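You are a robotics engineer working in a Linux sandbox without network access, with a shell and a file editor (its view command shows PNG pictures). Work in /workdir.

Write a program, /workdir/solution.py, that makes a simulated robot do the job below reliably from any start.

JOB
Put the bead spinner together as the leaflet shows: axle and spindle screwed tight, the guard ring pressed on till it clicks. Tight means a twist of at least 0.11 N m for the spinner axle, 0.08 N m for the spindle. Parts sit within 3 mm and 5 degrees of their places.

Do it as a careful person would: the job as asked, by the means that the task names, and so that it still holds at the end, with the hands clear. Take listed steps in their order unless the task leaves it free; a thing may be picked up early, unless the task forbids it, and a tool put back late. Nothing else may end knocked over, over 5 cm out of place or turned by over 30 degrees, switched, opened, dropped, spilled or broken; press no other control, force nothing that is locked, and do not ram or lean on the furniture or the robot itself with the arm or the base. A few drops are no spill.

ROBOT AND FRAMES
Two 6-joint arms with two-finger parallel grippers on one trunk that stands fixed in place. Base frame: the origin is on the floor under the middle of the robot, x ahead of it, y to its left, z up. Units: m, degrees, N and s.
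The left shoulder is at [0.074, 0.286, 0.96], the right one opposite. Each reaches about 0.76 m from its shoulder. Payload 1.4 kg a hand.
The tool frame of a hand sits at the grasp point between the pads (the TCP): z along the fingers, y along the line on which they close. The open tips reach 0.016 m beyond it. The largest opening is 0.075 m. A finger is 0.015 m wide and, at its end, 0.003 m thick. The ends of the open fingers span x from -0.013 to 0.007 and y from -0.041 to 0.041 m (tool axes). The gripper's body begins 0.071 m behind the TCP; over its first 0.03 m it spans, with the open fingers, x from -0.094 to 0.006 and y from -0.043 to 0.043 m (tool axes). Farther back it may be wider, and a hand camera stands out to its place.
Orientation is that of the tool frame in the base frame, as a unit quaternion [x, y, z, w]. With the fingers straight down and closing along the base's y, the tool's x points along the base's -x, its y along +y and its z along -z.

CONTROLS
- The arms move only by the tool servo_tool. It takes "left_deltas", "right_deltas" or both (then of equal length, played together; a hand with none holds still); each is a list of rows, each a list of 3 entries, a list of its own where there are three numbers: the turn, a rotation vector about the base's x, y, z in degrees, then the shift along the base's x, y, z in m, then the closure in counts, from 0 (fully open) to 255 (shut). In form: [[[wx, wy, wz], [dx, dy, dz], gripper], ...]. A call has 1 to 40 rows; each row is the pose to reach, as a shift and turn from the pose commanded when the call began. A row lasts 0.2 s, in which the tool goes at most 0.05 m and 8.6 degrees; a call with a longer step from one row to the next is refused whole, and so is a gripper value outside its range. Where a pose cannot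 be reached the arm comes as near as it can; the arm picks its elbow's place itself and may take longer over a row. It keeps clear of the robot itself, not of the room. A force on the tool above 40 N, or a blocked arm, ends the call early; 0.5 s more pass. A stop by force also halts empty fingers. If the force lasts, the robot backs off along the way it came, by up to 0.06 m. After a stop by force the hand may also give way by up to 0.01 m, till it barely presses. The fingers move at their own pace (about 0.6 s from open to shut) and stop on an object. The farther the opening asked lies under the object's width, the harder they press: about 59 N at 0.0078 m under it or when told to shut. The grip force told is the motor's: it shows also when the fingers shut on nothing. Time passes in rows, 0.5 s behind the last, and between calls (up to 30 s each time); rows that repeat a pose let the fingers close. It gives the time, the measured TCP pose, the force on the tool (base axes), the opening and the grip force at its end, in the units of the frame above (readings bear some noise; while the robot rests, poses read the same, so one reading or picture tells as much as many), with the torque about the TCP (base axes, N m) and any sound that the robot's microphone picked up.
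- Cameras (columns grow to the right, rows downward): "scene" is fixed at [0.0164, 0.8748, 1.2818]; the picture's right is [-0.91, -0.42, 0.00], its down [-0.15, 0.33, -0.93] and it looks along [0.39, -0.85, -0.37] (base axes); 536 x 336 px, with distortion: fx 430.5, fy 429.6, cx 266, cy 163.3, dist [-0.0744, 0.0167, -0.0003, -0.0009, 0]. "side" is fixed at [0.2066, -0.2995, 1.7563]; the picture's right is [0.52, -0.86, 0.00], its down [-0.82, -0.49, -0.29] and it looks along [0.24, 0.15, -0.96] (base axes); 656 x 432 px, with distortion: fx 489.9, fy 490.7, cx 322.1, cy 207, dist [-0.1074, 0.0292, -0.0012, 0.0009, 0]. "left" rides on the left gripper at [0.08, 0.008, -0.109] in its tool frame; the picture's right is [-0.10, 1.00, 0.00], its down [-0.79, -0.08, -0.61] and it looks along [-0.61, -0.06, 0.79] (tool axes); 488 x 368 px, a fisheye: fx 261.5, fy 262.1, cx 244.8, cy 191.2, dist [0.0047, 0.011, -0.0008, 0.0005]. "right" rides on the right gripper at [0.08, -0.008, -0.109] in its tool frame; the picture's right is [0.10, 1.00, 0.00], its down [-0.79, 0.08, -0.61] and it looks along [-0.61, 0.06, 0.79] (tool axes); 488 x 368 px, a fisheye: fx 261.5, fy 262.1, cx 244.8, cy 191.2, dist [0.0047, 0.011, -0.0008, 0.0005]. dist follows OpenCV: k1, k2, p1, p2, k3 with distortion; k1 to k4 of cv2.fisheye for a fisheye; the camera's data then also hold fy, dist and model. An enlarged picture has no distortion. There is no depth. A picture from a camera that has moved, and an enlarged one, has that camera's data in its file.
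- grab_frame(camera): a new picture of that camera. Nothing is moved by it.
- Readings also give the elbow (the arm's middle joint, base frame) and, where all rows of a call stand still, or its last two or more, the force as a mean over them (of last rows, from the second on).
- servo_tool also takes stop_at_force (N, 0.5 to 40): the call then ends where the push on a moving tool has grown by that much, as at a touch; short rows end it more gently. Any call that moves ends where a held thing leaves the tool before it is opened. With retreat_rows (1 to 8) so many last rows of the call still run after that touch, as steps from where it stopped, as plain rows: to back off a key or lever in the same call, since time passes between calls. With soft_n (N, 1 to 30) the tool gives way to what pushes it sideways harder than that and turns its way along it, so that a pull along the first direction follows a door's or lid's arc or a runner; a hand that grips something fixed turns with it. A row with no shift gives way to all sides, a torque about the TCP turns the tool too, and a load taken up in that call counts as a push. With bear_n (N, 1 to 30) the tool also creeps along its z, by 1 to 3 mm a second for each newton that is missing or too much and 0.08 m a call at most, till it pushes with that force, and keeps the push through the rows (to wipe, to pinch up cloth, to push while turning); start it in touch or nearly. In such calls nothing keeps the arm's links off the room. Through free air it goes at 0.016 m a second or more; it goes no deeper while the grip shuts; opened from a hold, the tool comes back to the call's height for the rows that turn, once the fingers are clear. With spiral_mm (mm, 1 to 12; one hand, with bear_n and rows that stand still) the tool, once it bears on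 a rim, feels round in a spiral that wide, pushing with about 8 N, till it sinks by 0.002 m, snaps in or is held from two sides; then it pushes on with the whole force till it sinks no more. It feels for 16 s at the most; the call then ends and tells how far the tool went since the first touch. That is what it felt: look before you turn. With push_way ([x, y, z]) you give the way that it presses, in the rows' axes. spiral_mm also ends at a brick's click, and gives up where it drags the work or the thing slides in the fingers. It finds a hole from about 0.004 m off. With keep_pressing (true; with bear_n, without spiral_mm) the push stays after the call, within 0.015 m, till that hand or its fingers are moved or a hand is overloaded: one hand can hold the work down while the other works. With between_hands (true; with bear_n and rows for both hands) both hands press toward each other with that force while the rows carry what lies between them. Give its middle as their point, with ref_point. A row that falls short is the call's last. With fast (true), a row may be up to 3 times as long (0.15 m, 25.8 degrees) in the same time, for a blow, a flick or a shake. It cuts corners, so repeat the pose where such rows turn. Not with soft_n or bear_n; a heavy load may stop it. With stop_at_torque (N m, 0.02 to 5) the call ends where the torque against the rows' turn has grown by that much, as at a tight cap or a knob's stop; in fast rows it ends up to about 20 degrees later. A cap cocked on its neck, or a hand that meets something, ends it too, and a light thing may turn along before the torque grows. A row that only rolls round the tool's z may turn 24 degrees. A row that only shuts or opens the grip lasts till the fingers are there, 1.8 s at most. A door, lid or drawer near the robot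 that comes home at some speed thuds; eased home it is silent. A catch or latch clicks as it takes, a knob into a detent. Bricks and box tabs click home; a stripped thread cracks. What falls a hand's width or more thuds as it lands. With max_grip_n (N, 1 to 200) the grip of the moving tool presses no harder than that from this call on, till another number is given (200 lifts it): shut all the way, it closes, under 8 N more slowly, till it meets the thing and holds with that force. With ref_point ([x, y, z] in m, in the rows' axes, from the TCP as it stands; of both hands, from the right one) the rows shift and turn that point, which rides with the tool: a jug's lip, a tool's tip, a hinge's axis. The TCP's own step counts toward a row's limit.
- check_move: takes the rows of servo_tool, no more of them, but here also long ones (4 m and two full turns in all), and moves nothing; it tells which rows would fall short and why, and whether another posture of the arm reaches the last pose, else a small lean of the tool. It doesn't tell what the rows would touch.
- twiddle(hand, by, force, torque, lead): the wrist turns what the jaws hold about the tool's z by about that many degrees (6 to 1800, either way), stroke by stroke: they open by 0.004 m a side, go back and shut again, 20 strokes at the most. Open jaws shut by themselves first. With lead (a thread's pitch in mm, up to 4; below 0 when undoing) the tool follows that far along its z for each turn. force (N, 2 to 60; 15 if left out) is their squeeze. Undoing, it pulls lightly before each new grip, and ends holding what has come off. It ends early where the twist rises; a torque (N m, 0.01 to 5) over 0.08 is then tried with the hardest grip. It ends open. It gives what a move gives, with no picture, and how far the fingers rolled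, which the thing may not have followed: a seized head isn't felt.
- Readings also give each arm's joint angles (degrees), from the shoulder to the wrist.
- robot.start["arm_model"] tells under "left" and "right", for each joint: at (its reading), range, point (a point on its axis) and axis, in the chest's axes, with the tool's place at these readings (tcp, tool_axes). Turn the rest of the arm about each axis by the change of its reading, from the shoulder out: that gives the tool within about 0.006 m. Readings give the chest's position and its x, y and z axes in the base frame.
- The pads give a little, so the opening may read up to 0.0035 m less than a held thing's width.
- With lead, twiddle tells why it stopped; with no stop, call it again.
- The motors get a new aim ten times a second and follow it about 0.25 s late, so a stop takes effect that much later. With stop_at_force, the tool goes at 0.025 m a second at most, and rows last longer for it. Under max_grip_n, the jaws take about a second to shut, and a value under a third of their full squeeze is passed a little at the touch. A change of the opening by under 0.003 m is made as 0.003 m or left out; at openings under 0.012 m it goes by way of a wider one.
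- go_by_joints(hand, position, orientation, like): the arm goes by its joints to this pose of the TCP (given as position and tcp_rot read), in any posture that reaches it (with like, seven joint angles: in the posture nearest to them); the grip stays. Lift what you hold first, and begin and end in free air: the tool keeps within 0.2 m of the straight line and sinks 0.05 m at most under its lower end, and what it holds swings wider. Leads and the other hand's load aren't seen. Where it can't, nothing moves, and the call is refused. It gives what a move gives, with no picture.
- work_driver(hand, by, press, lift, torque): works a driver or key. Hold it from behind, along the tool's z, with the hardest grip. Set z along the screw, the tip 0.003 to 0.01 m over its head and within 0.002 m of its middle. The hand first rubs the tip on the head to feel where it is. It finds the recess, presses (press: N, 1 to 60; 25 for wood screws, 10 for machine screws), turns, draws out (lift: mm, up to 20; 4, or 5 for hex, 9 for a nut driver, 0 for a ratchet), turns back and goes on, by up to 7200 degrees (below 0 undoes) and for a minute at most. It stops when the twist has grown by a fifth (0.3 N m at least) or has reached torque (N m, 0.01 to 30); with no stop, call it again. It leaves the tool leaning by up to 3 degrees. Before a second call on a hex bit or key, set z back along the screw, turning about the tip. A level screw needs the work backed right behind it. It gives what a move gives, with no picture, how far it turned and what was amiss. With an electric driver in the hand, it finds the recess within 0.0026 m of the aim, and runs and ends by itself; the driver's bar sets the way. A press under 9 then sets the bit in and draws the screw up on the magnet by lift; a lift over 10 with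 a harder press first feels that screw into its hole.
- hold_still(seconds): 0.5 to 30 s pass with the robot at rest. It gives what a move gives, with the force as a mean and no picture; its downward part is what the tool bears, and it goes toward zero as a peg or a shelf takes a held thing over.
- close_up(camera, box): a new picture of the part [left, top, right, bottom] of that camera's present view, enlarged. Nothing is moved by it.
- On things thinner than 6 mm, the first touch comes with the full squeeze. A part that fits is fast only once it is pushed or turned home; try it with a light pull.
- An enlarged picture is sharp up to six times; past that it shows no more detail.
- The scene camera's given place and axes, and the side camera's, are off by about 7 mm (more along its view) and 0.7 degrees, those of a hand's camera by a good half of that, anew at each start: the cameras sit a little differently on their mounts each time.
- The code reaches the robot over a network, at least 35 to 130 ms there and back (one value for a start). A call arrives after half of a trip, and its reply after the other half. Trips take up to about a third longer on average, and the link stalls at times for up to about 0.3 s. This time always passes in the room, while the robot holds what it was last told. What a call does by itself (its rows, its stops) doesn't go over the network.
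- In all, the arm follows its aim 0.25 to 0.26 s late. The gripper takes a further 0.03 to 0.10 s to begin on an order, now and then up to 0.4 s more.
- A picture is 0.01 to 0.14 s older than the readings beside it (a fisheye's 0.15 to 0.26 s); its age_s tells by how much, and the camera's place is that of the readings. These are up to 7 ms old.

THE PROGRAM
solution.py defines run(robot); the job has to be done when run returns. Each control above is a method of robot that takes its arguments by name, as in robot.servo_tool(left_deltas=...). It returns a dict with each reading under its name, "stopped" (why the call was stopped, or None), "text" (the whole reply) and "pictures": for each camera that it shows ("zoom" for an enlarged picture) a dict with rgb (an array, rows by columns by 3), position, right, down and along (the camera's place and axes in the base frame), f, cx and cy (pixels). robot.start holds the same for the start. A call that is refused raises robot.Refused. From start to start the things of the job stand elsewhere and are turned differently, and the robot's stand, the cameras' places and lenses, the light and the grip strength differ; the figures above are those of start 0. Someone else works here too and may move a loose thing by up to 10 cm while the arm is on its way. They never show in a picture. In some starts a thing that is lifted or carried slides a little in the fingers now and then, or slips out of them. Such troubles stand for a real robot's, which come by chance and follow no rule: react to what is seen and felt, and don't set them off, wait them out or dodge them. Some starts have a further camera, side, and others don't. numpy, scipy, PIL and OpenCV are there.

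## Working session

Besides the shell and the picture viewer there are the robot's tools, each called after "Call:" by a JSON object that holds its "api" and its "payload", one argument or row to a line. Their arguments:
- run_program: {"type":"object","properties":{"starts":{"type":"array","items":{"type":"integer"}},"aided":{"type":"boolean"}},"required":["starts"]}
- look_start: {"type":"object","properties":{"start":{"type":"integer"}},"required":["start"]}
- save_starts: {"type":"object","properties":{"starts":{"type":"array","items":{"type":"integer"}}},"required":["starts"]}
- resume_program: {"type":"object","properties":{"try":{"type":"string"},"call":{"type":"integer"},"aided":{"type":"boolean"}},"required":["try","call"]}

Start 0 reads:
t: 0.0
left_position: [0.2685, 0.0544, 0.96]
left_tcp_rot: [0.0, 1.0, 0.005, 0.0]
left_wrist_force: [0.4, -0.4, -0.1]
left_wrist_torque: [-0.04, 0.05, -0.01]
left_gripper_width: 0.0751
left_grip_force: 0.0
left_joint angles: [44.4, 18.1, 0.0, 88.1, 74.2, 90.4, 44.4]
left_elbow: [0.133, 0.2291, 1.2111]
right_position: [0.2571, -0.5881, 0.9612]
right_tcp_rot: [0.001, 1.0, -0.007, -0.001]
right_wrist_force: [0.0, -1.3, -0.1]
right_wrist_torque: [-0.02, -0.01, -0.02]
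right_gripper_width: 0.0751
right_grip_force: 0.0
right_joint angles: [-49.8, 22.6, 0.0, 81.7, 75.2, 90.6, -49.7]
right_elbow: [0.138, -0.393, 1.2041]
chest position: [0.0, -0.0, 0.9601]
chest axes: [[1.0, 0.0, 0.0], [0.0, 1.0, 0.0], [0.0, 0.0, 1.0]]
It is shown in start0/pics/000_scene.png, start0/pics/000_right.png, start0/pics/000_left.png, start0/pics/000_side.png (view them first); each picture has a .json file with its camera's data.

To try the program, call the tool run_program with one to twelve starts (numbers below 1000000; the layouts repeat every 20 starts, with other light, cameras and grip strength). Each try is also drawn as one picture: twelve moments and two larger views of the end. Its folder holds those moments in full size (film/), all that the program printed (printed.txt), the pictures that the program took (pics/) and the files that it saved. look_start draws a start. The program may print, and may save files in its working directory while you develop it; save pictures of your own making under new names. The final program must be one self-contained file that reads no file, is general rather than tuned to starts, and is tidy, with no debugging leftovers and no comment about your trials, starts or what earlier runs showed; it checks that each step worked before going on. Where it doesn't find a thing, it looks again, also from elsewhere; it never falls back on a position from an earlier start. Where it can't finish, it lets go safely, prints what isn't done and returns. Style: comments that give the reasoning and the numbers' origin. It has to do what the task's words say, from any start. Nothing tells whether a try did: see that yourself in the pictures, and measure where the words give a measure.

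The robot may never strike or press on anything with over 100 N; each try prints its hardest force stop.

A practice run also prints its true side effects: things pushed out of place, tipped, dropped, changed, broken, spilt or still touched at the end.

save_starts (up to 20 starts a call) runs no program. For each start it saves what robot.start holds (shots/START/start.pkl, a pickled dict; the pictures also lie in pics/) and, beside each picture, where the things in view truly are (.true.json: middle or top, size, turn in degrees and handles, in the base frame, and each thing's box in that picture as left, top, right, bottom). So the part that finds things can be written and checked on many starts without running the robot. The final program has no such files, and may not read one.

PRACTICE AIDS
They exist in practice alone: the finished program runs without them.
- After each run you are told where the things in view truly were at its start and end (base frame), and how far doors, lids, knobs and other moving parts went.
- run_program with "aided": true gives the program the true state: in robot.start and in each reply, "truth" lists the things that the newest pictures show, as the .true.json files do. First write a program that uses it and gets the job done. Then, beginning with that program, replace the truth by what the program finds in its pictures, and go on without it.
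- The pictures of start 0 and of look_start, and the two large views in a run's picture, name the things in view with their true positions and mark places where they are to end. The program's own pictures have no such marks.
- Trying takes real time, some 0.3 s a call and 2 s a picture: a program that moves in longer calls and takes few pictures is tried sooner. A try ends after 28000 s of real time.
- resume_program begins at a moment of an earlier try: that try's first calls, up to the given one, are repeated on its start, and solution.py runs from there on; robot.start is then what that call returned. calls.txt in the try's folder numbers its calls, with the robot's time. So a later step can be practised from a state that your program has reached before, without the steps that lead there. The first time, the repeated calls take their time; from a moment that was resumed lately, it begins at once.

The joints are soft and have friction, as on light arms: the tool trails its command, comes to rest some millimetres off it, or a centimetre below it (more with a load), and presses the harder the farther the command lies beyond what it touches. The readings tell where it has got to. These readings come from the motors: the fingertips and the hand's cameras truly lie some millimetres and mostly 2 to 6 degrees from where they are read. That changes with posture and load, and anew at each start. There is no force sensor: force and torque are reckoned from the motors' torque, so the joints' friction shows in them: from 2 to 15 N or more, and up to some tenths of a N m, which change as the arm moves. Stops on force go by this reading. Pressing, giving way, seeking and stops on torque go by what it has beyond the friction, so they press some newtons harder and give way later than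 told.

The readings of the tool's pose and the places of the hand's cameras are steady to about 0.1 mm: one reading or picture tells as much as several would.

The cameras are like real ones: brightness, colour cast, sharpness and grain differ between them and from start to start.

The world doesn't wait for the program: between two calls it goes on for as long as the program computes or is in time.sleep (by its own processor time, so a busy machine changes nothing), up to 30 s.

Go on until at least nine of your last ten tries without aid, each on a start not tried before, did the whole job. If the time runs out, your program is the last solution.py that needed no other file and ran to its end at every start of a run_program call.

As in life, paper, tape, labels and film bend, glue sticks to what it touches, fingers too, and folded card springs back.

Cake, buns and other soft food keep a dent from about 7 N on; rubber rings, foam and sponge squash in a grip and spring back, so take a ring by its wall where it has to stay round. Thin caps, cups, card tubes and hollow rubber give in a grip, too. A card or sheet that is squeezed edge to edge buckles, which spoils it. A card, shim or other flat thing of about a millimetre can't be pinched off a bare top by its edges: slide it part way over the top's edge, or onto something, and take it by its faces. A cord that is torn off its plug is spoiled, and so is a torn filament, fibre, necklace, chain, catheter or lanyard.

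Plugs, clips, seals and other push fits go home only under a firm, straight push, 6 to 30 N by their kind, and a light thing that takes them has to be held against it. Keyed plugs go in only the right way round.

```bash
cd /workdir; ls -laR . | head -50; cat start0/pics/*.json; nproc; free -g; python3 -c "import cv2, scipy, numpy; print(cv2.__version__, scipy.__version__, numpy.__version__)"; python3 --version
```

```text
.:
total 16
drwxr-xr-x  4 agent agent 4096 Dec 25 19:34 .
drwxr-xr-x 22 root  root  4096 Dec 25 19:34 ..
drwxr-xr-x  2 agent agent 4096 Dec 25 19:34 pics
drwxr-xr-x  3 agent agent 4096 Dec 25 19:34 start0

./pics:
total 8
drwxr-xr-x 2 agent agent 4096 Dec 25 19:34 .
drwxr-xr-x 4 agent agent 4096 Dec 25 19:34 ..

./start0:
total 12
drwxr-xr-x 3 agent agent 4096 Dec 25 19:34 .
drwxr-xr-x 4 agent agent 4096 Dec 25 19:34 ..
drwxr-xr-x 2 agent agent 4096 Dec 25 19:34 pics

./start0/pics:
total 1196
drwxr-xr-x 2 agent agent   4096 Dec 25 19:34 .
drwxr-xr-x 3 agent agent   4096 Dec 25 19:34 ..
-rw-r--r-- 1 agent agent    274 Jan  1  1970 000_left.json
-rw-r--r-- 1 agent agent 248921 Jan  1  1970 000_left.png
-rw-r--r-- 1 agent agent    273 Jan  1  1970 000_right.json
-rw-r--r-- 1 agent agent 255722 Jan  1  1970 000_right.png
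-rw-r--r-- 1 agent agent    278 Jan  1  1970 000_scene.json
-rw-r--r-- 1 agent agent 254677 Jan  1  1970 000_scene.png
-rw-r--r-- 1 agent agent    276 Jan  1  1970 000_side.json
-rw-r--r-- 1 agent agent 433349 Jan  1  1970 000_side.png
{"position": [0.1874, 0.0607, 1.0696], "right": [0.0978, 0.9951, 0.0103], "down": [0.7851, -0.0835, 0.6138], "along": [0.6116, -0.0519, -0.7894], "f": 261.5, "cx": 244.8, "cy": 191.2, "fy": 262.1, "dist": [0.0047, 0.011, -0.0008, 0.0005], "model": "fisheye", "age_s": 0.173}{"position": [0.1773, -0.595, 1.0703], "right": [-0.0947, 0.9954, -0.0132], "down": [0.7871, 0.083, 0.6114], "along": [0.6097, 0.0475, -0.7912], "f": 261.5, "cx": 244.8, "cy": 191.2, "fy": 262.1, "dist": [0.0047, 0.011, -0.0008, 0.0005], "model": "fisheye", "age_s": 0.243}{"position": [0.0164, 0.8748, 1.2818], "right": [-0.9093, -0.4162, 0.0], "down": [-0.1525, 0.3332, -0.9304], "along": [0.3873, -0.846, -0.3665], "f": 430.5, "cx": 266.0, "cy": 163.3, "fy": 429.6, "dist": [-0.0744, 0.0167, -0.0003, -0.0009, 0], "model": "radial", "age_s": 0.028}{"position": [0.2066, -0.2995, 1.7563], "right": [0.5164, -0.8563, 0.0], "down": [-0.8208, -0.495, -0.2851], "along": [0.2441, 0.1472, -0.9585], "f": 489.9, "cx": 322.1, "cy": 207.0, "fy": 490.7, "dist": [-0.1074, 0.0292, -0.0012, 0.0009, 0], "model": "radial", "age_s": 0.05}2
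               total        used        free      shared  buff/cache   available
Mem:               3           0           3           0           0           3
Swap:              0           0           0
4.12.0 1.16.1 2.3.5
Python 3.13.15
```

View /workdir/start0/pics/000_scene.png

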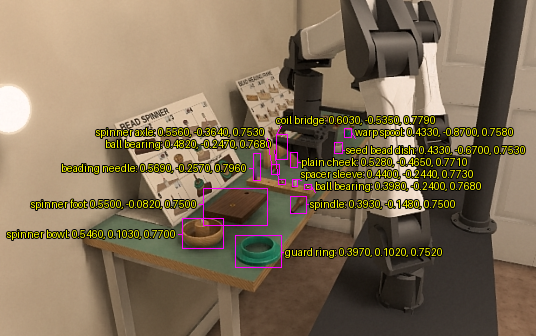

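View /workdir/start0/pics/000_side.png

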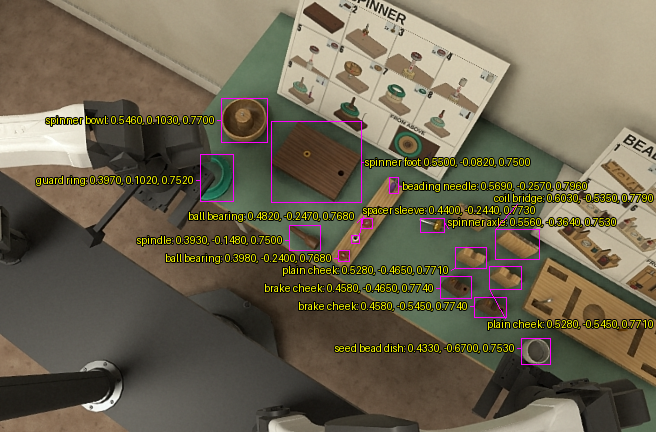

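View /workdir/start0/pics/000_left.png

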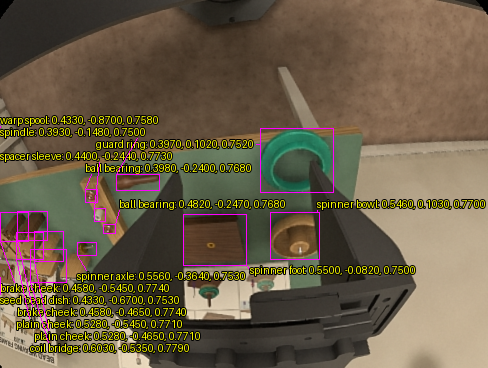

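View /workdir/start0/pics/000_right.png

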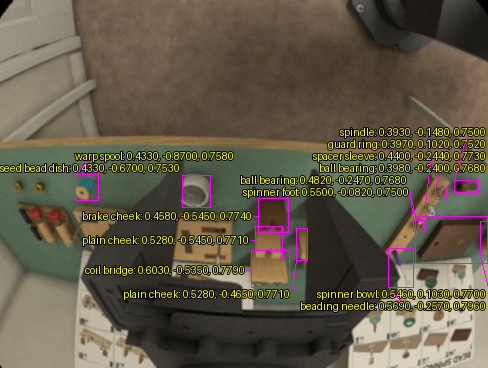

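Call:
{"api": "save_starts", "payload": {
  "starts": [0,1,2,3,4,5,6,7,8,9,10,11,12,13,14,15,16,17,18,19]
}}

```text
shots/0: start.pkl, pics/000_scene.true.json, pics/000_right.true.json, pics/000_left.true.json, pics/000_side.true.json
shots/1: start.pkl, pics/000_scene.true.json, pics/000_right.true.json, pics/000_left.true.json, pics/000_side.true.json
shots/2: start.pkl, pics/000_scene.true.json, pics/000_right.true.json, pics/000_left.true.json, pics/000_side.true.json
shots/3: start.pkl, pics/000_scene.true.json, pics/000_right.true.json, pics/000_left.true.json, pics/000_side.true.json
shots/4: start.pkl, pics/000_scene.true.json, pics/000_right.true.json, pics/000_left.true.json, pics/000_side.true.json
shots/5: start.pkl, pics/000_scene.true.json, pics/000_right.true.json, pics/000_left.true.json, pics/000_side.true.json
shots/6: start.pkl, pics/000_scene.true.json, pics/000_right.true.json, pics/000_left.true.json, pics/000_side.true.json
shots/7: start.pkl, pics/000_scene.true.json, pics/000_right.true.json, pics/000_left.true.json, pics/000_side.true.json
shots/8: start.pkl, pics/000_scene.true.json, pics/000_right.true.json, pics/000_left.true.json, pics/000_side.true.json
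shots/9: start.pkl, pics/000_scene.true.json, pics/000_right.true.json, pics/000_left.true.json, pics/000_side.true.json
shots/10: start.pkl, pics/000_scene.true.json, pics/000_right.true.json, pics/000_left.true.json, pics/000_side.true.json
shots/11: start.pkl, pics/000_scene.true.json, pics/000_right.true.json, pics/000_left.true.json, pics/000_side.true.json
shots/12: start.pkl, pics/000_scene.true.json, pics/000_right.true.json, pics/000_left.true.json, pics/000_side.true.json
shots/13: start.pkl, pics/000_scene.true.json, pics/000_right.true.json, pics/000_left.true.json, pics/000_side.true.json
shots/14: start.pkl, pics/000_scene.true.json, pics/000_right.true.json, pics/000_left.true.json, pics/000_side.true.json
shots/15: start.pkl, pics/000_scene.true.json, pics/000_right.true.json, pics/000_left.true.json, pics/000_side.true.json
shots/16: start.pkl, pics/000_scene.true.json, pics/000_right.true.json, pics/000_left.true.json, pics/000_side.true.json
shots/17: start.pkl, pics/000_scene.true.json, pics/000_right.true.json, pics/000_left.true.json, pics/000_side.true.json
shots/18: start.pkl, pics/000_scene.true.json, pics/000_right.true.json, pics/000_left.true.json, pics/000_side.true.json
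shots/19: start.pkl, pics/000_scene.true.json, pics/000_right.true.json, pics/000_left.true.json, pics/000_side.true.json
```

```bash
cd /workdir; cat > solution.py <<'EOF'
import numpy as np
from PIL import Image
def run(robot):
    print(robot.start.keys())
    for k,v in robot.start.items():
        if k not in('pictures',): print(k,v)
    print([m for m in dir(robot) if not m.startswith('_')])
    for i,(c,b) in enumerate([('side',[270,0,520,180]),('side',[270,0,400,100]),('side',[370,20,500,120]),('side',[270,70,400,170]),('side',[370,90,500,190]),('scene',[100,85,260,235]),('side',[190,90,370,210]),('side',[280,170,460,280])]):
        r=robot.close_up(camera=c,box=b)
        print(r['text'], {k:v for k,v in r['pictures']['zoom'].items() if k!='rgb'}, r['pictures']['zoom']['rgb'].shape)
EOF
```

```text
(no output)
```

Call:
{"api": "run_program", "payload": {
  "starts": [0],
  "aided": true
}}

```text
start 0: the program ran to its end; ended at 1 s after 8 calls; force stops 0; side effects: none; picture: runs/002_start0/film.png
truly, at the start (base frame, m): spinner foot middle [0.55, -0.082, 0.75], turned -90.0 degrees; ball bearing middle [0.482, -0.247, 0.768], turned 85.0 degrees; ball bearing middle [0.398, -0.24, 0.768], turned 85.0 degrees; spacer sleeve middle [0.44, -0.244, 0.773], turned 85.0 degrees; spinner bowl middle [0.546, 0.103, 0.77], turned 86.0 degrees; beading needle middle [0.569, -0.257, 0.796], turned 105.0 degrees; spinner axle middle [0.556, -0.364, 0.753], turned 120.0 degrees; guard ring middle [0.397, 0.102, 0.752], turned 81.0 degrees; spindle middle [0.393, -0.148, 0.75], turned 144.0 degrees; brake cheek middle [0.458, -0.545, 0.774], turned -87.0 degrees; seed bead dish middle [0.433, -0.67, 0.753], turned 90.0 degrees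; brake cheek middle [0.458, -0.465, 0.774], turned -93.0 degrees; plain cheek middle [0.528, -0.545, 0.771], turned -94.0 degrees; plain cheek middle [0.528, -0.465, 0.771], turned -86.0 degrees; warp spool middle [0.433, -0.87, 0.758], turned 90.0 degrees; coil bridge middle [0.603, -0.535, 0.779], turned -3.0 degrees
truly, at the end (base frame, m): spinner foot middle [0.55, -0.082, 0.75], turned -90.0 degrees; ball bearing middle [0.482, -0.247, 0.768], turned 85.0 degrees; ball bearing middle [0.398, -0.24, 0.768], turned 85.0 degrees; spacer sleeve middle [0.44, -0.244, 0.773], turned 85.0 degrees; spinner bowl middle [0.546, 0.103, 0.77], turned 86.0 degrees; beading needle middle [0.569, -0.257, 0.796], turned 105.0 degrees; spinner axle middle [0.556, -0.364, 0.753], turned 120.0 degrees; guard ring middle [0.397, 0.102, 0.752], turned 81.0 degrees; spindle middle [0.393, -0.148, 0.75], turned 144.0 degrees; brake cheek middle [0.458, -0.545, 0.774], turned -87.0 degrees; seed bead dish middle [0.433, -0.67, 0.753], turned 90.0 degrees; brake cheek middle [0.458, -0.465, 0.774], turned -93.0 degrees; plain cheek middle [0.528, -0.545, 0.771], turned -94.0 degrees; plain cheek middle [0.528, -0.465, 0.771], turned -86.0 degrees; warp spool middle [0.433, -0.87, 0.758], turned 90.0 degrees; coil bridge middle [0.603, -0.535, 0.779], turned -3.0 degrees
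, 'tool_axes': [[-1.0, 0.0023, 0.0022], [0.0023, 0.9999, -0.0133], [-0.0022, -0.0133, -0.9999]]}}
['Refused', 'start']
2.34 times; it has an f, cx and cy of its own {'position': array([ 0.2066, -0.2995,  1.7563]), 'right': array([ 0.5164, -0.8563,  0.    ]), 'down': array([-0.8208, -0.495 , -0.2851]), 'along': array([ 0.2441,  0.1472, -0.9585]), 'f': 1148.1, 'cx': 150.5, 'cy': 500.4, 'age_s': 0.03} (437, 656, 3)
4.22 times; it has an f, cx and cy of its own {'position': array([ 0.2066, -0.2995,  1.7563]), 'right': array([ 0.5164, -0.8563,  0.    ]), 'down': array([-0.8208, -0.495 , -0.2851]), 'along': array([ 0.2441,  0.1472, -0.9585]), 'f': 2069.3, 'cx': 272.5, 'cy': 890.3, 'age_s': 0.034} (437, 656, 3)
4.18 times; it has an f, cx and cy of its own {'position': array([ 0.2066, -0.2995,  1.7563]), 'right': array([ 0.5164, -0.8563,  0.    ]), 'down': array([-0.8208, -0.495 , -0.2851]), 'along': array([ 0.2441,  0.1472, -0.9585]), 'f': 2048.2, 'cx': -154.6, 'cy': 801.7, 'age_s': 0.037} (437, 656, 3)
4.32 times; it has an f, cx and cy of its own {'position': array([ 0.2066, -0.2995,  1.7563]), 'right': array([ 0.5164, -0.8563,  0.    ]), 'down': array([-0.8208, -0.495 , -0.2851]), 'along': array([ 0.2441,  0.1472, -0.9585]), 'f': 2116.6, 'cx': 271.8, 'cy': 596.7, 'age_s': 0.041} (437, 656, 3)
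4.29 times; it has an f, cx and cy of its own {'position': array([ 0.2066, -0.2995,  1.7563]), 'right': array([ 0.5164, -0.8563,  0.    ]), 'down': array([-0.8208, -0.495 , -0.2851]), 'along': array([ 0.2441,  0.1472, -0.9585]), 'f': 2101.8, 'cx': -163.6, 'cy': 510.2, 'age_s': 0.044} (437, 656, 3)
2.18 times; it has an f, cx and cy of its own {'position': array([0.0164, 0.8748, 1.2818]), 'right': array([-0.9093, -0.4162,  0.    ]), 'down': array([-0.1525,  0.3332, -0.9304]), 'along': array([ 0.3873, -0.846 , -0.3665]), 'f': 938.4, 'cx': 457.7, 'cy': 173.1, 'age_s': 0.026} (332, 536, 3)
3.60 times; it has an f, cx and cy of its own {'position': array([ 0.2066, -0.2995,  1.7563]), 'right': array([ 0.5164, -0.8563,  0.    ]), 'down': array([-0.8208, -0.495 , -0.2851]), 'along': array([ 0.2441,  0.1472, -0.9585]), 'f': 1763.3, 'cx': 482.4, 'cy': 426.2, 'age_s': 0.051} (437, 656, 3)
3.61 times; it has an f, cx and cy of its own {'position': array([ 0.2066, -0.2995,  1.7563]), 'right': array([ 0.5164, -0.8563,  0.    ]), 'down': array([-0.8208, -0.495 , -0.2851]), 'along': array([ 0.2441,  0.1472, -0.9585]), 'f': 1769.4, 'cx': 152.5, 'cy': 152.6, 'age_s': 0.031} (437, 656, 3)
```

```bash
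cd /workdir; ls -R runs | head -60; cat runs/002_start0/printed.txt; cat runs/002_start0/calls.txt; cat shots/0/pics/000_side.true.json
```

```text
runs:
002_start0

runs/002_start0:
calls.txt
film
film.png
pics
printed.txt
solution.py

runs/002_start0/film:
00_0s.png
01_0s.png
02_0s.png
03_0s.png
04_0s.png
05_0s.png
06_1s.png
07_1s.png
08_1s.png
09_1s.png
10_1s.png
11_1s.png

runs/002_start0/pics:
000_left.json
000_left.png
000_right.json
000_right.png
000_scene.json
000_scene.png
000_side.json
000_side.png
001_zoom.json
001_zoom.png
002_zoom.json
002_zoom.png
003_zoom.json
003_zoom.png
004_zoom.json
004_zoom.png
005_zoom.json
005_zoom.png
006_zoom.json
006_zoom.png
007_zoom.json
007_zoom.png
008_zoom.json
008_zoom.png
dict_keys(['stopped', 'text', 't', 'left_position', 'left_tcp_rot', 'left_wrist_force', 'left_wrist_torque', 'left_gripper_width', 'left_grip_force', 'left_joint angles', 'left_elbow', 'right_position', 'right_tcp_rot', 'right_wrist_force', 'right_wrist_torque', 'right_gripper_width', 'right_grip_force', 'right_joint angles', 'right_elbow', 'chest position', 'chest axes', 'truth', 'pictures', 'arm_model'])
stopped None
text t: 0.0
left_position: [0.2685, 0.0544, 0.96]
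left_tcp_rot: [0.0, 1.0, 0.005, 0.0]
left_wrist_force: [0.4, -0.4, -0.1]
left_wrist_torque: [-0.04, 0.05, -0.01]
left_gripper_width: 0.0751
left_grip_force: 0.0
left_joint angles: [44.4, 18.1, 0.0, 88.1, 74.2, 90.4, 44.4]
left_elbow: [0.133, 0.2291, 1.2111]
right_position: [0.2571, -0.5881, 0.9612]
right_tcp_rot: [0.001, 1.0, -0.007, -0.001]
right_wrist_force: [0.0, -1.3, -0.1]
right_wrist_torque: [-0.02, -0.01, -0.02]
right_gripper_width: 0.0751
right_grip_force: 0.0
right_joint angles: [-49.8, 22.6, 0.0, 81.7, 75.2, 90.6, -49.7]
right_elbow: [0.138, -0.393, 1.2041]
chest position: [0.0, -0.0, 0.9601]
chest axes: [[1.0, 0.0, 0.0], [0.0, 1.0, 0.0], [0.0, 0.0, 1.0]]
t 0.0
left_position [0.2685, 0.0544, 0.96]
left_tcp_rot [0.0, 1.0, 0.005, 0.0]
left_wrist_force [0.4, -0.4, -0.1]
left_wrist_torque [-0.04, 0.05, -0.01]
left_gripper_width 0.0751
left_grip_force 0.0
left_joint angles [44.4, 18.1, 0.0, 88.1, 74.2, 90.4, 44.4]
left_elbow [0.133, 0.2291, 1.2111]
right_position [0.2571, -0.5881, 0.9612]
right_tcp_rot [0.001, 1.0, -0.007, -0.001]
right_wrist_force [0.0, -1.3, -0.1]
right_wrist_torque [-0.02, -0.01, -0.02]
right_gripper_width 0.0751
right_grip_force 0.0
right_joint angles [-49.8, 22.6, 0.0, 81.7, 75.2, 90.6, -49.7]
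right_elbow [0.138, -0.393, 1.2041]
chest position [0.0, -0.0, 0.9601]
chest axes [[1.0, 0.0, 0.0], [0.0, 1.0, 0.0], [0.0, 0.0, 1.0]]
truth [{'name': 'spinner foot', 'centre': [0.55, -0.082, 0.75], 'size': [0.162, 0.116, 0.021], 'yaw': -90.0, 'tilt': 0, 'foot_top_z': [0.74, 0.761]}, {'name': 'ball bearing', 'centre': [0.482, -0.247, 0.768], 'size': [0.022, 0.022, 0.007], 'yaw': 85.0, 'tilt': 0, 'foot_top_z': [0.765, 0.772]}, {'name': 'ball bearing', 'centre': [0.398, -0.24, 0.768], 'size': [0.022, 0.022, 0.007], 'yaw': 85.0, 'tilt': 0, 'foot_top_z': [0.765, 0.772]}, {'name': 'spacer sleeve', 'centre': [0.44, -0.244, 0.773], 'size': [0.014, 0.014, 0.016], 'yaw': 85.0, 'tilt': 0, 'foot_top_z': [0.765, 0.781]}, {'name': 'spinner bowl', 'centre': [0.546, 0.103, 0.77], 'size': [0.1, 0.1, 0.059], 'yaw': 86.0, 'tilt': 0, 'foot_top_z': [0.74, 0.799]}, {'name': 'beading needle', 'centre': [0.569, -0.257, 0.796], 'size': [0.012, 0.026, 0.103], 'yaw': 105.0, 'tilt': 0, 'foot_top_z': [0.744, 0.847]}, {'name': 'spinner axle', 'centre': [0.556, -0.364, 0.753], 'size': [0.026, 0.026, 0.054], 'yaw': 120.0, 'tilt': 90, 'foot_top_z': [0.74, 0.766]}, {'name': 'guard ring', 'centre': [0.397, 0.102, 0.752], 'size': [0.107, 0.107, 0.024], 'yaw': 81.0, 'tilt': 0, 'foot_top_z': [0.74, 0.764]}, {'name': 'spindle', 'centre': [0.393, -0.148, 0.75], 'size': [0.024, 0.024, 0.072], 'yaw': 144.0, 'tilt': 97, 'foot_top_z': [0.731, 0.768]}, {'name': 'brake cheek', 'centre': [0.458, -0.545, 0.774], 'size': [0.044, 0.015, 0.068], 'yaw': -87.0, 'tilt': 0, 'foot_top_z': [0.74, 0.807]}, {'name': 'seed bead dish', 'centre': [0.433, -0.67, 0.753], 'size': [0.048, 0.048, 0.026], 'yaw': 90.0, 'tilt': 0, 'foot_top_z': [0.74, 0.766]}, {'name': 'brake cheek', 'centre': [0.458, -0.465, 0.774], 'size': [0.044, 0.015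, 0.068], 'yaw': -93.0, 'tilt': 0, 'foot_top_z': [0.74, 0.807]}, {'name': 'plain cheek', 'centre': [0.528, -0.545, 0.771], 'size': [0.044, 0.015, 0.062], 'yaw': -94.0, 'tilt': 0, 'foot_top_z': [0.74, 0.802]}, {'name': 'plain cheek', 'centre': [0.528, -0.465, 0.771], 'size': [0.044, 0.015, 0.062], 'yaw': -86.0, 'tilt': 0, 'foot_top_z': [0.74, 0.802]}, {'name': 'warp spool', 'centre': [0.433, -0.87, 0.758], 'size': [0.028, 0.028, 0.036], 'yaw': 90.0, 'tilt': 0, 'foot_top_z': [0.74, 0.776]}, {'name': 'coil bridge', 'centre': [0.603, -0.535, 0.779], 'size': [0.015, 0.07, 0.078], 'yaw': -3.0, 'tilt': 0, 'foot_top_z': [0.74, 0.818]}]
arm_model {'left': {'at': [44.41, 18.08, 0.0, 88.11, 74.2, 90.42, 44.43], 'range': [[-148.0, 173.0], [-88.0, 118.0], [0.0, 0.0], [2.0, 175.0], [-88.0, 88.0], [2.0, 178.0], [-118.0, 118.0]], 'point': [[0.06, 0.3, -0.0409], [0.0743, 0.286, 0.0], [0.0743, 0.286, 0.0], [0.1328, 0.2287, 0.251], [0.3128, 0.0523, 0.2403], [0.3407, 0.025, 0.166], [0.3125, 0.053, 0.131]], 'axis': [[0.0, 0.0, -1.0], [0.6998, 0.7143, 0.0], [0.0, 0.0, 0.0], [0.6998, 0.7143, 0.0], [0.6998, 0.7143, 0.0], [0.7143, -0.6998, -0.0067], [-0.0003, -0.0099, 1.0]], 'slides': [False, False, False, False, False, False, False], 'tcp': [0.2685, 0.0543, 0.0], 'tool_axes': [[-1.0, -0.0002, -0.0003], [-0.0002, 1.0, 0.0099], [0.0003, 0.0099, -1.0]]}, 'right': {'at': [-49.81, 22.61, 0.0, 81.73, 75.16, 90.59, -49.68], 'range': [[-148.0, 173.0], [-88.0, 118.0], [0.0, 0.0], [2.0, 175.0], [-88.0, 88.0], [2.0, 178.0], [-118.0, 118.0]], 'point': [[0.06, -0.3, -0.0409], [0.0729, -0.3153, 0.0], [0.0729, -0.3153, 0.0], [0.1384, -0.3928, 0.2437], [0.3012, -0.5855, 0.2412], [0.3271, -0.6161, 0.1675], [0.3015, -0.5864, 0.1319]], 'axis': [[0.0, 0.0, 1.0], [0.7639, 0.6454, 0.0], [0.0, 0.0, 0.0], [0.7639, 0.6454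, 0.0], [0.7639, 0.6454, 0.0], [-0.6453, 0.7639, -0.0087], [-0.0022, -0.0133, -0.9999]], 'slides': [False, False, False, False, False, False, False], 'tcp': [0.2572, -0.5881, 0.001], 'tool_axes': [[-1.0, 0.0023, 0.0022], [0.0023, 0.9999, -0.0133], [-0.0022, -0.0133, -0.9999]]}}
['Refused', 'start']
2.34 times; it has an f, cx and cy of its own {'position': array([ 0.2066, -0.2995,  1.7563]), 'right': array([ 0.5164, -0.8563,  0.    ]), 'down': array([-0.8208, -0.495 , -0.2851]), 'along': array([ 0.2441,  0.1472, -0.9585]), 'f': 1148.1, 'cx': 150.5, 'cy': 500.4, 'age_s': 0.03} (437, 656, 3)
4.22 times; it has an f, cx and cy of its own {'position': array([ 0.2066, -0.2995,  1.7563]), 'right': array([ 0.5164, -0.8563,  0.    ]), 'down': array([-0.8208, -0.495 , -0.2851]), 'along': array([ 0.2441,  0.1472, -0.9585]), 'f': 2069.3, 'cx': 272.5, 'cy': 890.3, 'age_s': 0.034} (437, 656, 3)
4.18 times; it has an f, cx and cy of its own {'position': array([ 0.2066, -0.2995,  1.7563]), 'right': array([ 0.5164, -0.8563,  0.    ]), 'down': array([-0.8208, -0.495 , -0.2851]), 'along': array([ 0.2441,  0.1472, -0.9585]), 'f': 2048.2, 'cx': -154.6, 'cy': 801.7, 'age_s': 0.037} (437, 656, 3)
4.32 times; it has an f, cx and cy of its own {'position': array([ 0.2066, -0.2995,  1.7563]), 'right': array([ 0.5164, -0.8563,  0.    ]), 'down': array([-0.8208, -0.495 , -0.2851]), 'along': array([ 0.2441,  0.1472, -0.9585]), 'f': 2116.6, 'cx': 271.8, 'cy': 596.7, 'age_s': 0.041} (437, 656, 3)
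4.29 times; it has an f, cx and cy of its own {'position': array([ 0.2066, -0.2995,  1.7563]), 'right': array([ 0.5164, -0.8563,  0.    ]), 'down': array([-0.8208, -0.495 , -0.2851]), 'along': array([ 0.2441,  0.1472, -0.9585]), 'f': 2101.8, 'cx': -163.6, 'cy': 510.2, 'age_s': 0.044} (437, 656, 3)
2.18 times; it has an f, cx and cy of its own {'position': array([0.0164, 0.8748, 1.2818]), 'right': array([-0.9093, -0.4162,  0.    ]), 'down': array([-0.1525,  0.3332, -0.9304]), 'along': array([ 0.3873, -0.846 , -0.3665]), 'f': 938.4, 'cx': 457.7, 'cy': 173.1, 'age_s': 0.026} (332, 536, 3)
3.60 times; it has an f, cx and cy of its own {'position': array([ 0.2066, -0.2995,  1.7563]), 'right': array([ 0.5164, -0.8563,  0.    ]), 'down': array([-0.8208, -0.495 , -0.2851]), 'along': array([ 0.2441,  0.1472, -0.9585]), 'f': 1763.3, 'cx': 482.4, 'cy': 426.2, 'age_s': 0.051} (437, 656, 3)
3.61 times; it has an f, cx and cy of its own {'position': array([ 0.2066, -0.2995,  1.7563]), 'right': array([ 0.5164, -0.8563,  0.    ]), 'down': array([-0.8208, -0.495 , -0.2851]), 'along': array([ 0.2441,  0.1472, -0.9585]), 'f': 1769.4, 'cx': 152.5, 'cy': 152.6, 'age_s': 0.031} (437, 656, 3)
1 0.1 s close_up
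2 0.1 s close_up
3 0.2 s close_up
4 0.3 s close_up
5 0.4 s close_up
6 0.4 s close_up
7 0.5 s close_up
8 0.6 s close_up
{"time_s": 0.0, "things": [{"name": "spinner foot", "centre": [0.55, -0.082, 0.75], "size": [0.162, 0.116, 0.021], "yaw": -90.0, "tilt": 0, "foot_top_z": [0.74, 0.761], "box": [271, 121, 361, 202]}, {"name": "ball bearing", "centre": [0.482, -0.247, 0.768], "size": [0.022, 0.022, 0.007], "yaw": 85.0, "tilt": 0, "foot_top_z": [0.765, 0.772], "box": [361, 218, 372, 228]}, {"name": "ball bearing", "centre": [0.398, -0.24, 0.768], "size": [0.022, 0.022, 0.007], "yaw": 85.0, "tilt": 0, "foot_top_z": [0.765, 0.772], "box": [338, 250, 349, 261]}, {"name": "spacer sleeve", "centre": [0.44, -0.244, 0.773], "size": [0.014, 0.014, 0.016], "yaw": 85.0, "tilt": 0, "foot_top_z": [0.765, 0.781], "box": [351, 235, 359, 243]}, {"name": "spinner bowl", "centre": [0.546, 0.103, 0.77], "size": [0.1, 0.1, 0.059], "yaw": 86.0, "tilt": 0, "foot_top_z": [0.74, 0.799], "box": [221, 98, 267, 142]}, {"name": "beading needle", "centre": [0.569, -0.257, 0.796], "size": [0.012, 0.026, 0.103], "yaw": 105.0, "tilt": 0, "foot_top_z": [0.744, 0.847], "box": [389, 177, 398, 193]}, {"name": "spinner axle", "centre": [0.556, -0.364, 0.753], "size": [0.026, 0.026, 0.054], "yaw": 120.0, "tilt": 90, "foot_top_z": [0.74, 0.766], "box": [420, 218, 444, 232]}, {"name": "guard ring", "centre": [0.397, 0.102, 0.752], "size": [0.107, 0.107, 0.024], "yaw": 81.0, "tilt": 0, "foot_top_z": [0.74, 0.764], "box": [200, 154, 233, 201]}, {"name": "spindle", "centre": [0.393, -0.148, 0.75], "size": [0.024, 0.024, 0.072], "yaw": 144.0, "tilt": 97, "foot_top_z": [0.731, 0.768], "box": [289, 225, 320, 250]}, {"name": "brake cheek", "centre": [0.458, -0.545, 0.774], "size": [0.044, 0.015, 0.068], "yaw": -87.0, "tilt":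 0, "foot_top_z": [0.74, 0.807], "box": [474, 297, 506, 317]}, {"name": "seed bead dish", "centre": [0.433, -0.67, 0.753], "size": [0.048, 0.048, 0.026], "yaw": 90.0, "tilt": 0, "foot_top_z": [0.74, 0.766], "box": [521, 338, 550, 364]}, {"name": "brake cheek", "centre": [0.458, -0.465, 0.774], "size": [0.044, 0.015, 0.068], "yaw": -93.0, "tilt": 0, "foot_top_z": [0.74, 0.807], "box": [440, 276, 471, 298]}, {"name": "plain cheek", "centre": [0.528, -0.545, 0.771], "size": [0.044, 0.015, 0.062], "yaw": -94.0, "tilt": 0, "foot_top_z": [0.74, 0.802], "box": [489, 266, 521, 289]}, {"name": "plain cheek", "centre": [0.528, -0.465, 0.771], "size": [0.044, 0.015, 0.062], "yaw": -86.0, "tilt": 0, "foot_top_z": [0.74, 0.802], "box": [455, 247, 486, 268]}, {"name": "warp spool", "centre": [0.433, -0.87, 0.758], "size": [0.028, 0.028, 0.036], "yaw": 90.0, "tilt": 0, "foot_top_z": [0.74, 0.776]}, {"name": "coil bridge", "centre": [0.603, -0.535, 0.779], "size": [0.015, 0.07, 0.078], "yaw": -3.0, "tilt": 0, "foot_top_z": [0.74, 0.818], "box": [495, 229, 539, 259]}]}
```

View /workdir/runs/002_start0/film.png

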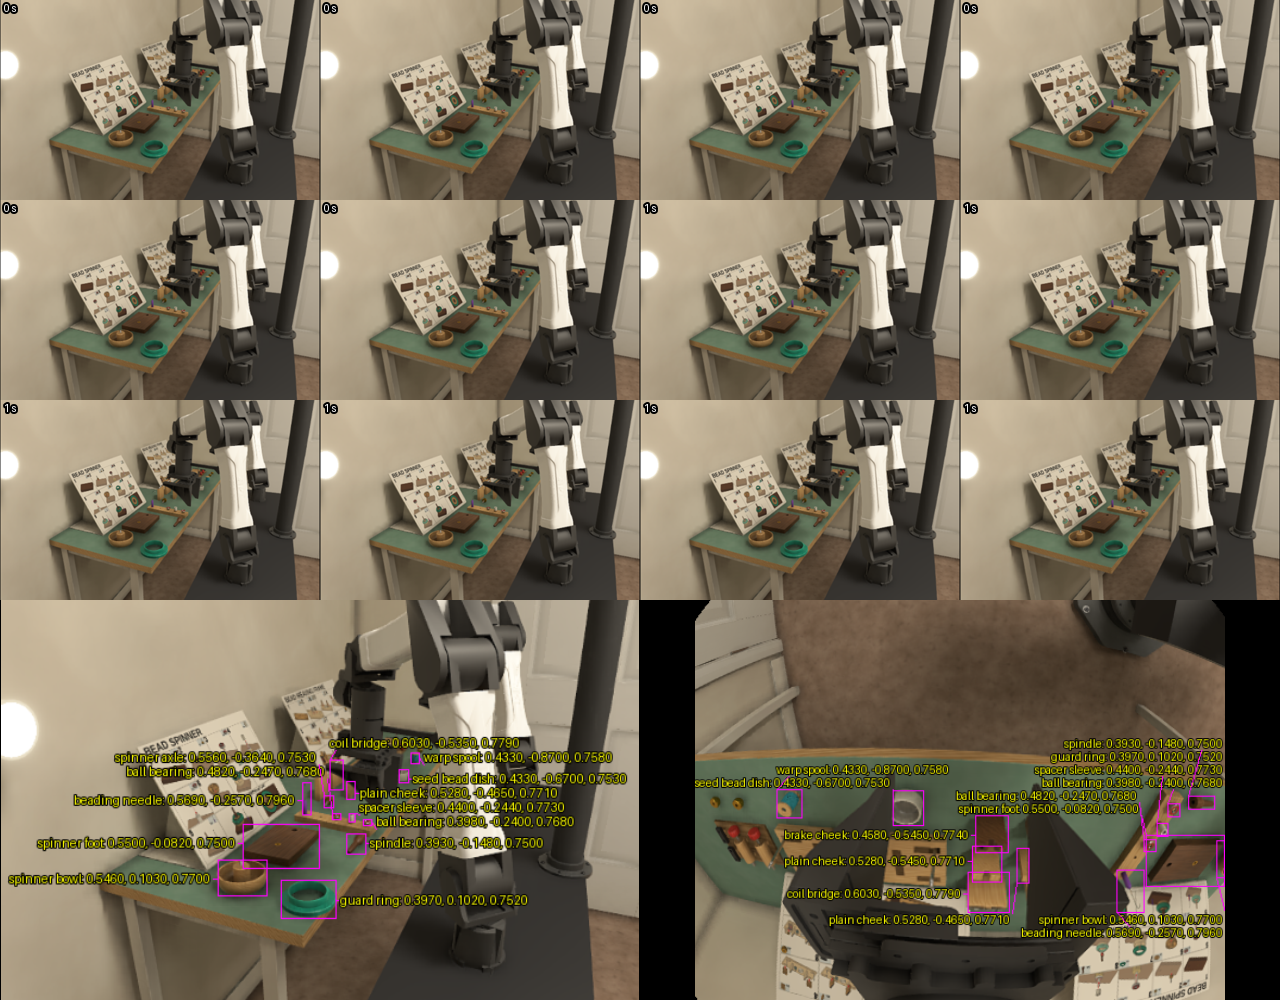

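```bash
cd /workdir; mkdir -p v; cat > mont.py <<'EOF'
import sys
from PIL import Image, ImageDraw
def mont(files,out,cols=2,scale=1.0,label=True):
    ims=[Image.open(f).convert('RGB') if isinstance(f,str) else Image.fromarray(f) for f in files]
    ims=[i.resize((int(i.width*scale),int(i.height*scale)),Image.LANCZOS) for i in ims]
    w=max(i.width for i in ims);h=max(i.height for i in ims)
    rows=(len(ims)+cols-1)//cols
    M=Image.new('RGB',(w*cols,h*rows))
    d=ImageDraw.Draw(M)
    for k,i in enumerate(ims):
        M.paste(i,((k%cols)*w,(k//cols)*h))
        if label: d.text(((k%cols)*w+3,(k//cols)*h+3),files[k][-32:] if isinstance(files[k],str) else str(k),fill=(255,255,0))
    M.save(out)
if __name__=='__main__':
    mont(sys.argv[4:],sys.argv[1],int(sys.argv[2]),float(sys.argv[3]))
EOF
python3 mont.py v/a.png 2 1.0 runs/002_start0/pics/00{2,3,4,5}_zoom.png; python3 mont.py v/b.png 2 1.0 runs/002_start0/pics/00{1,6,7,8}_zoom.png
```

```text
(no output)
```

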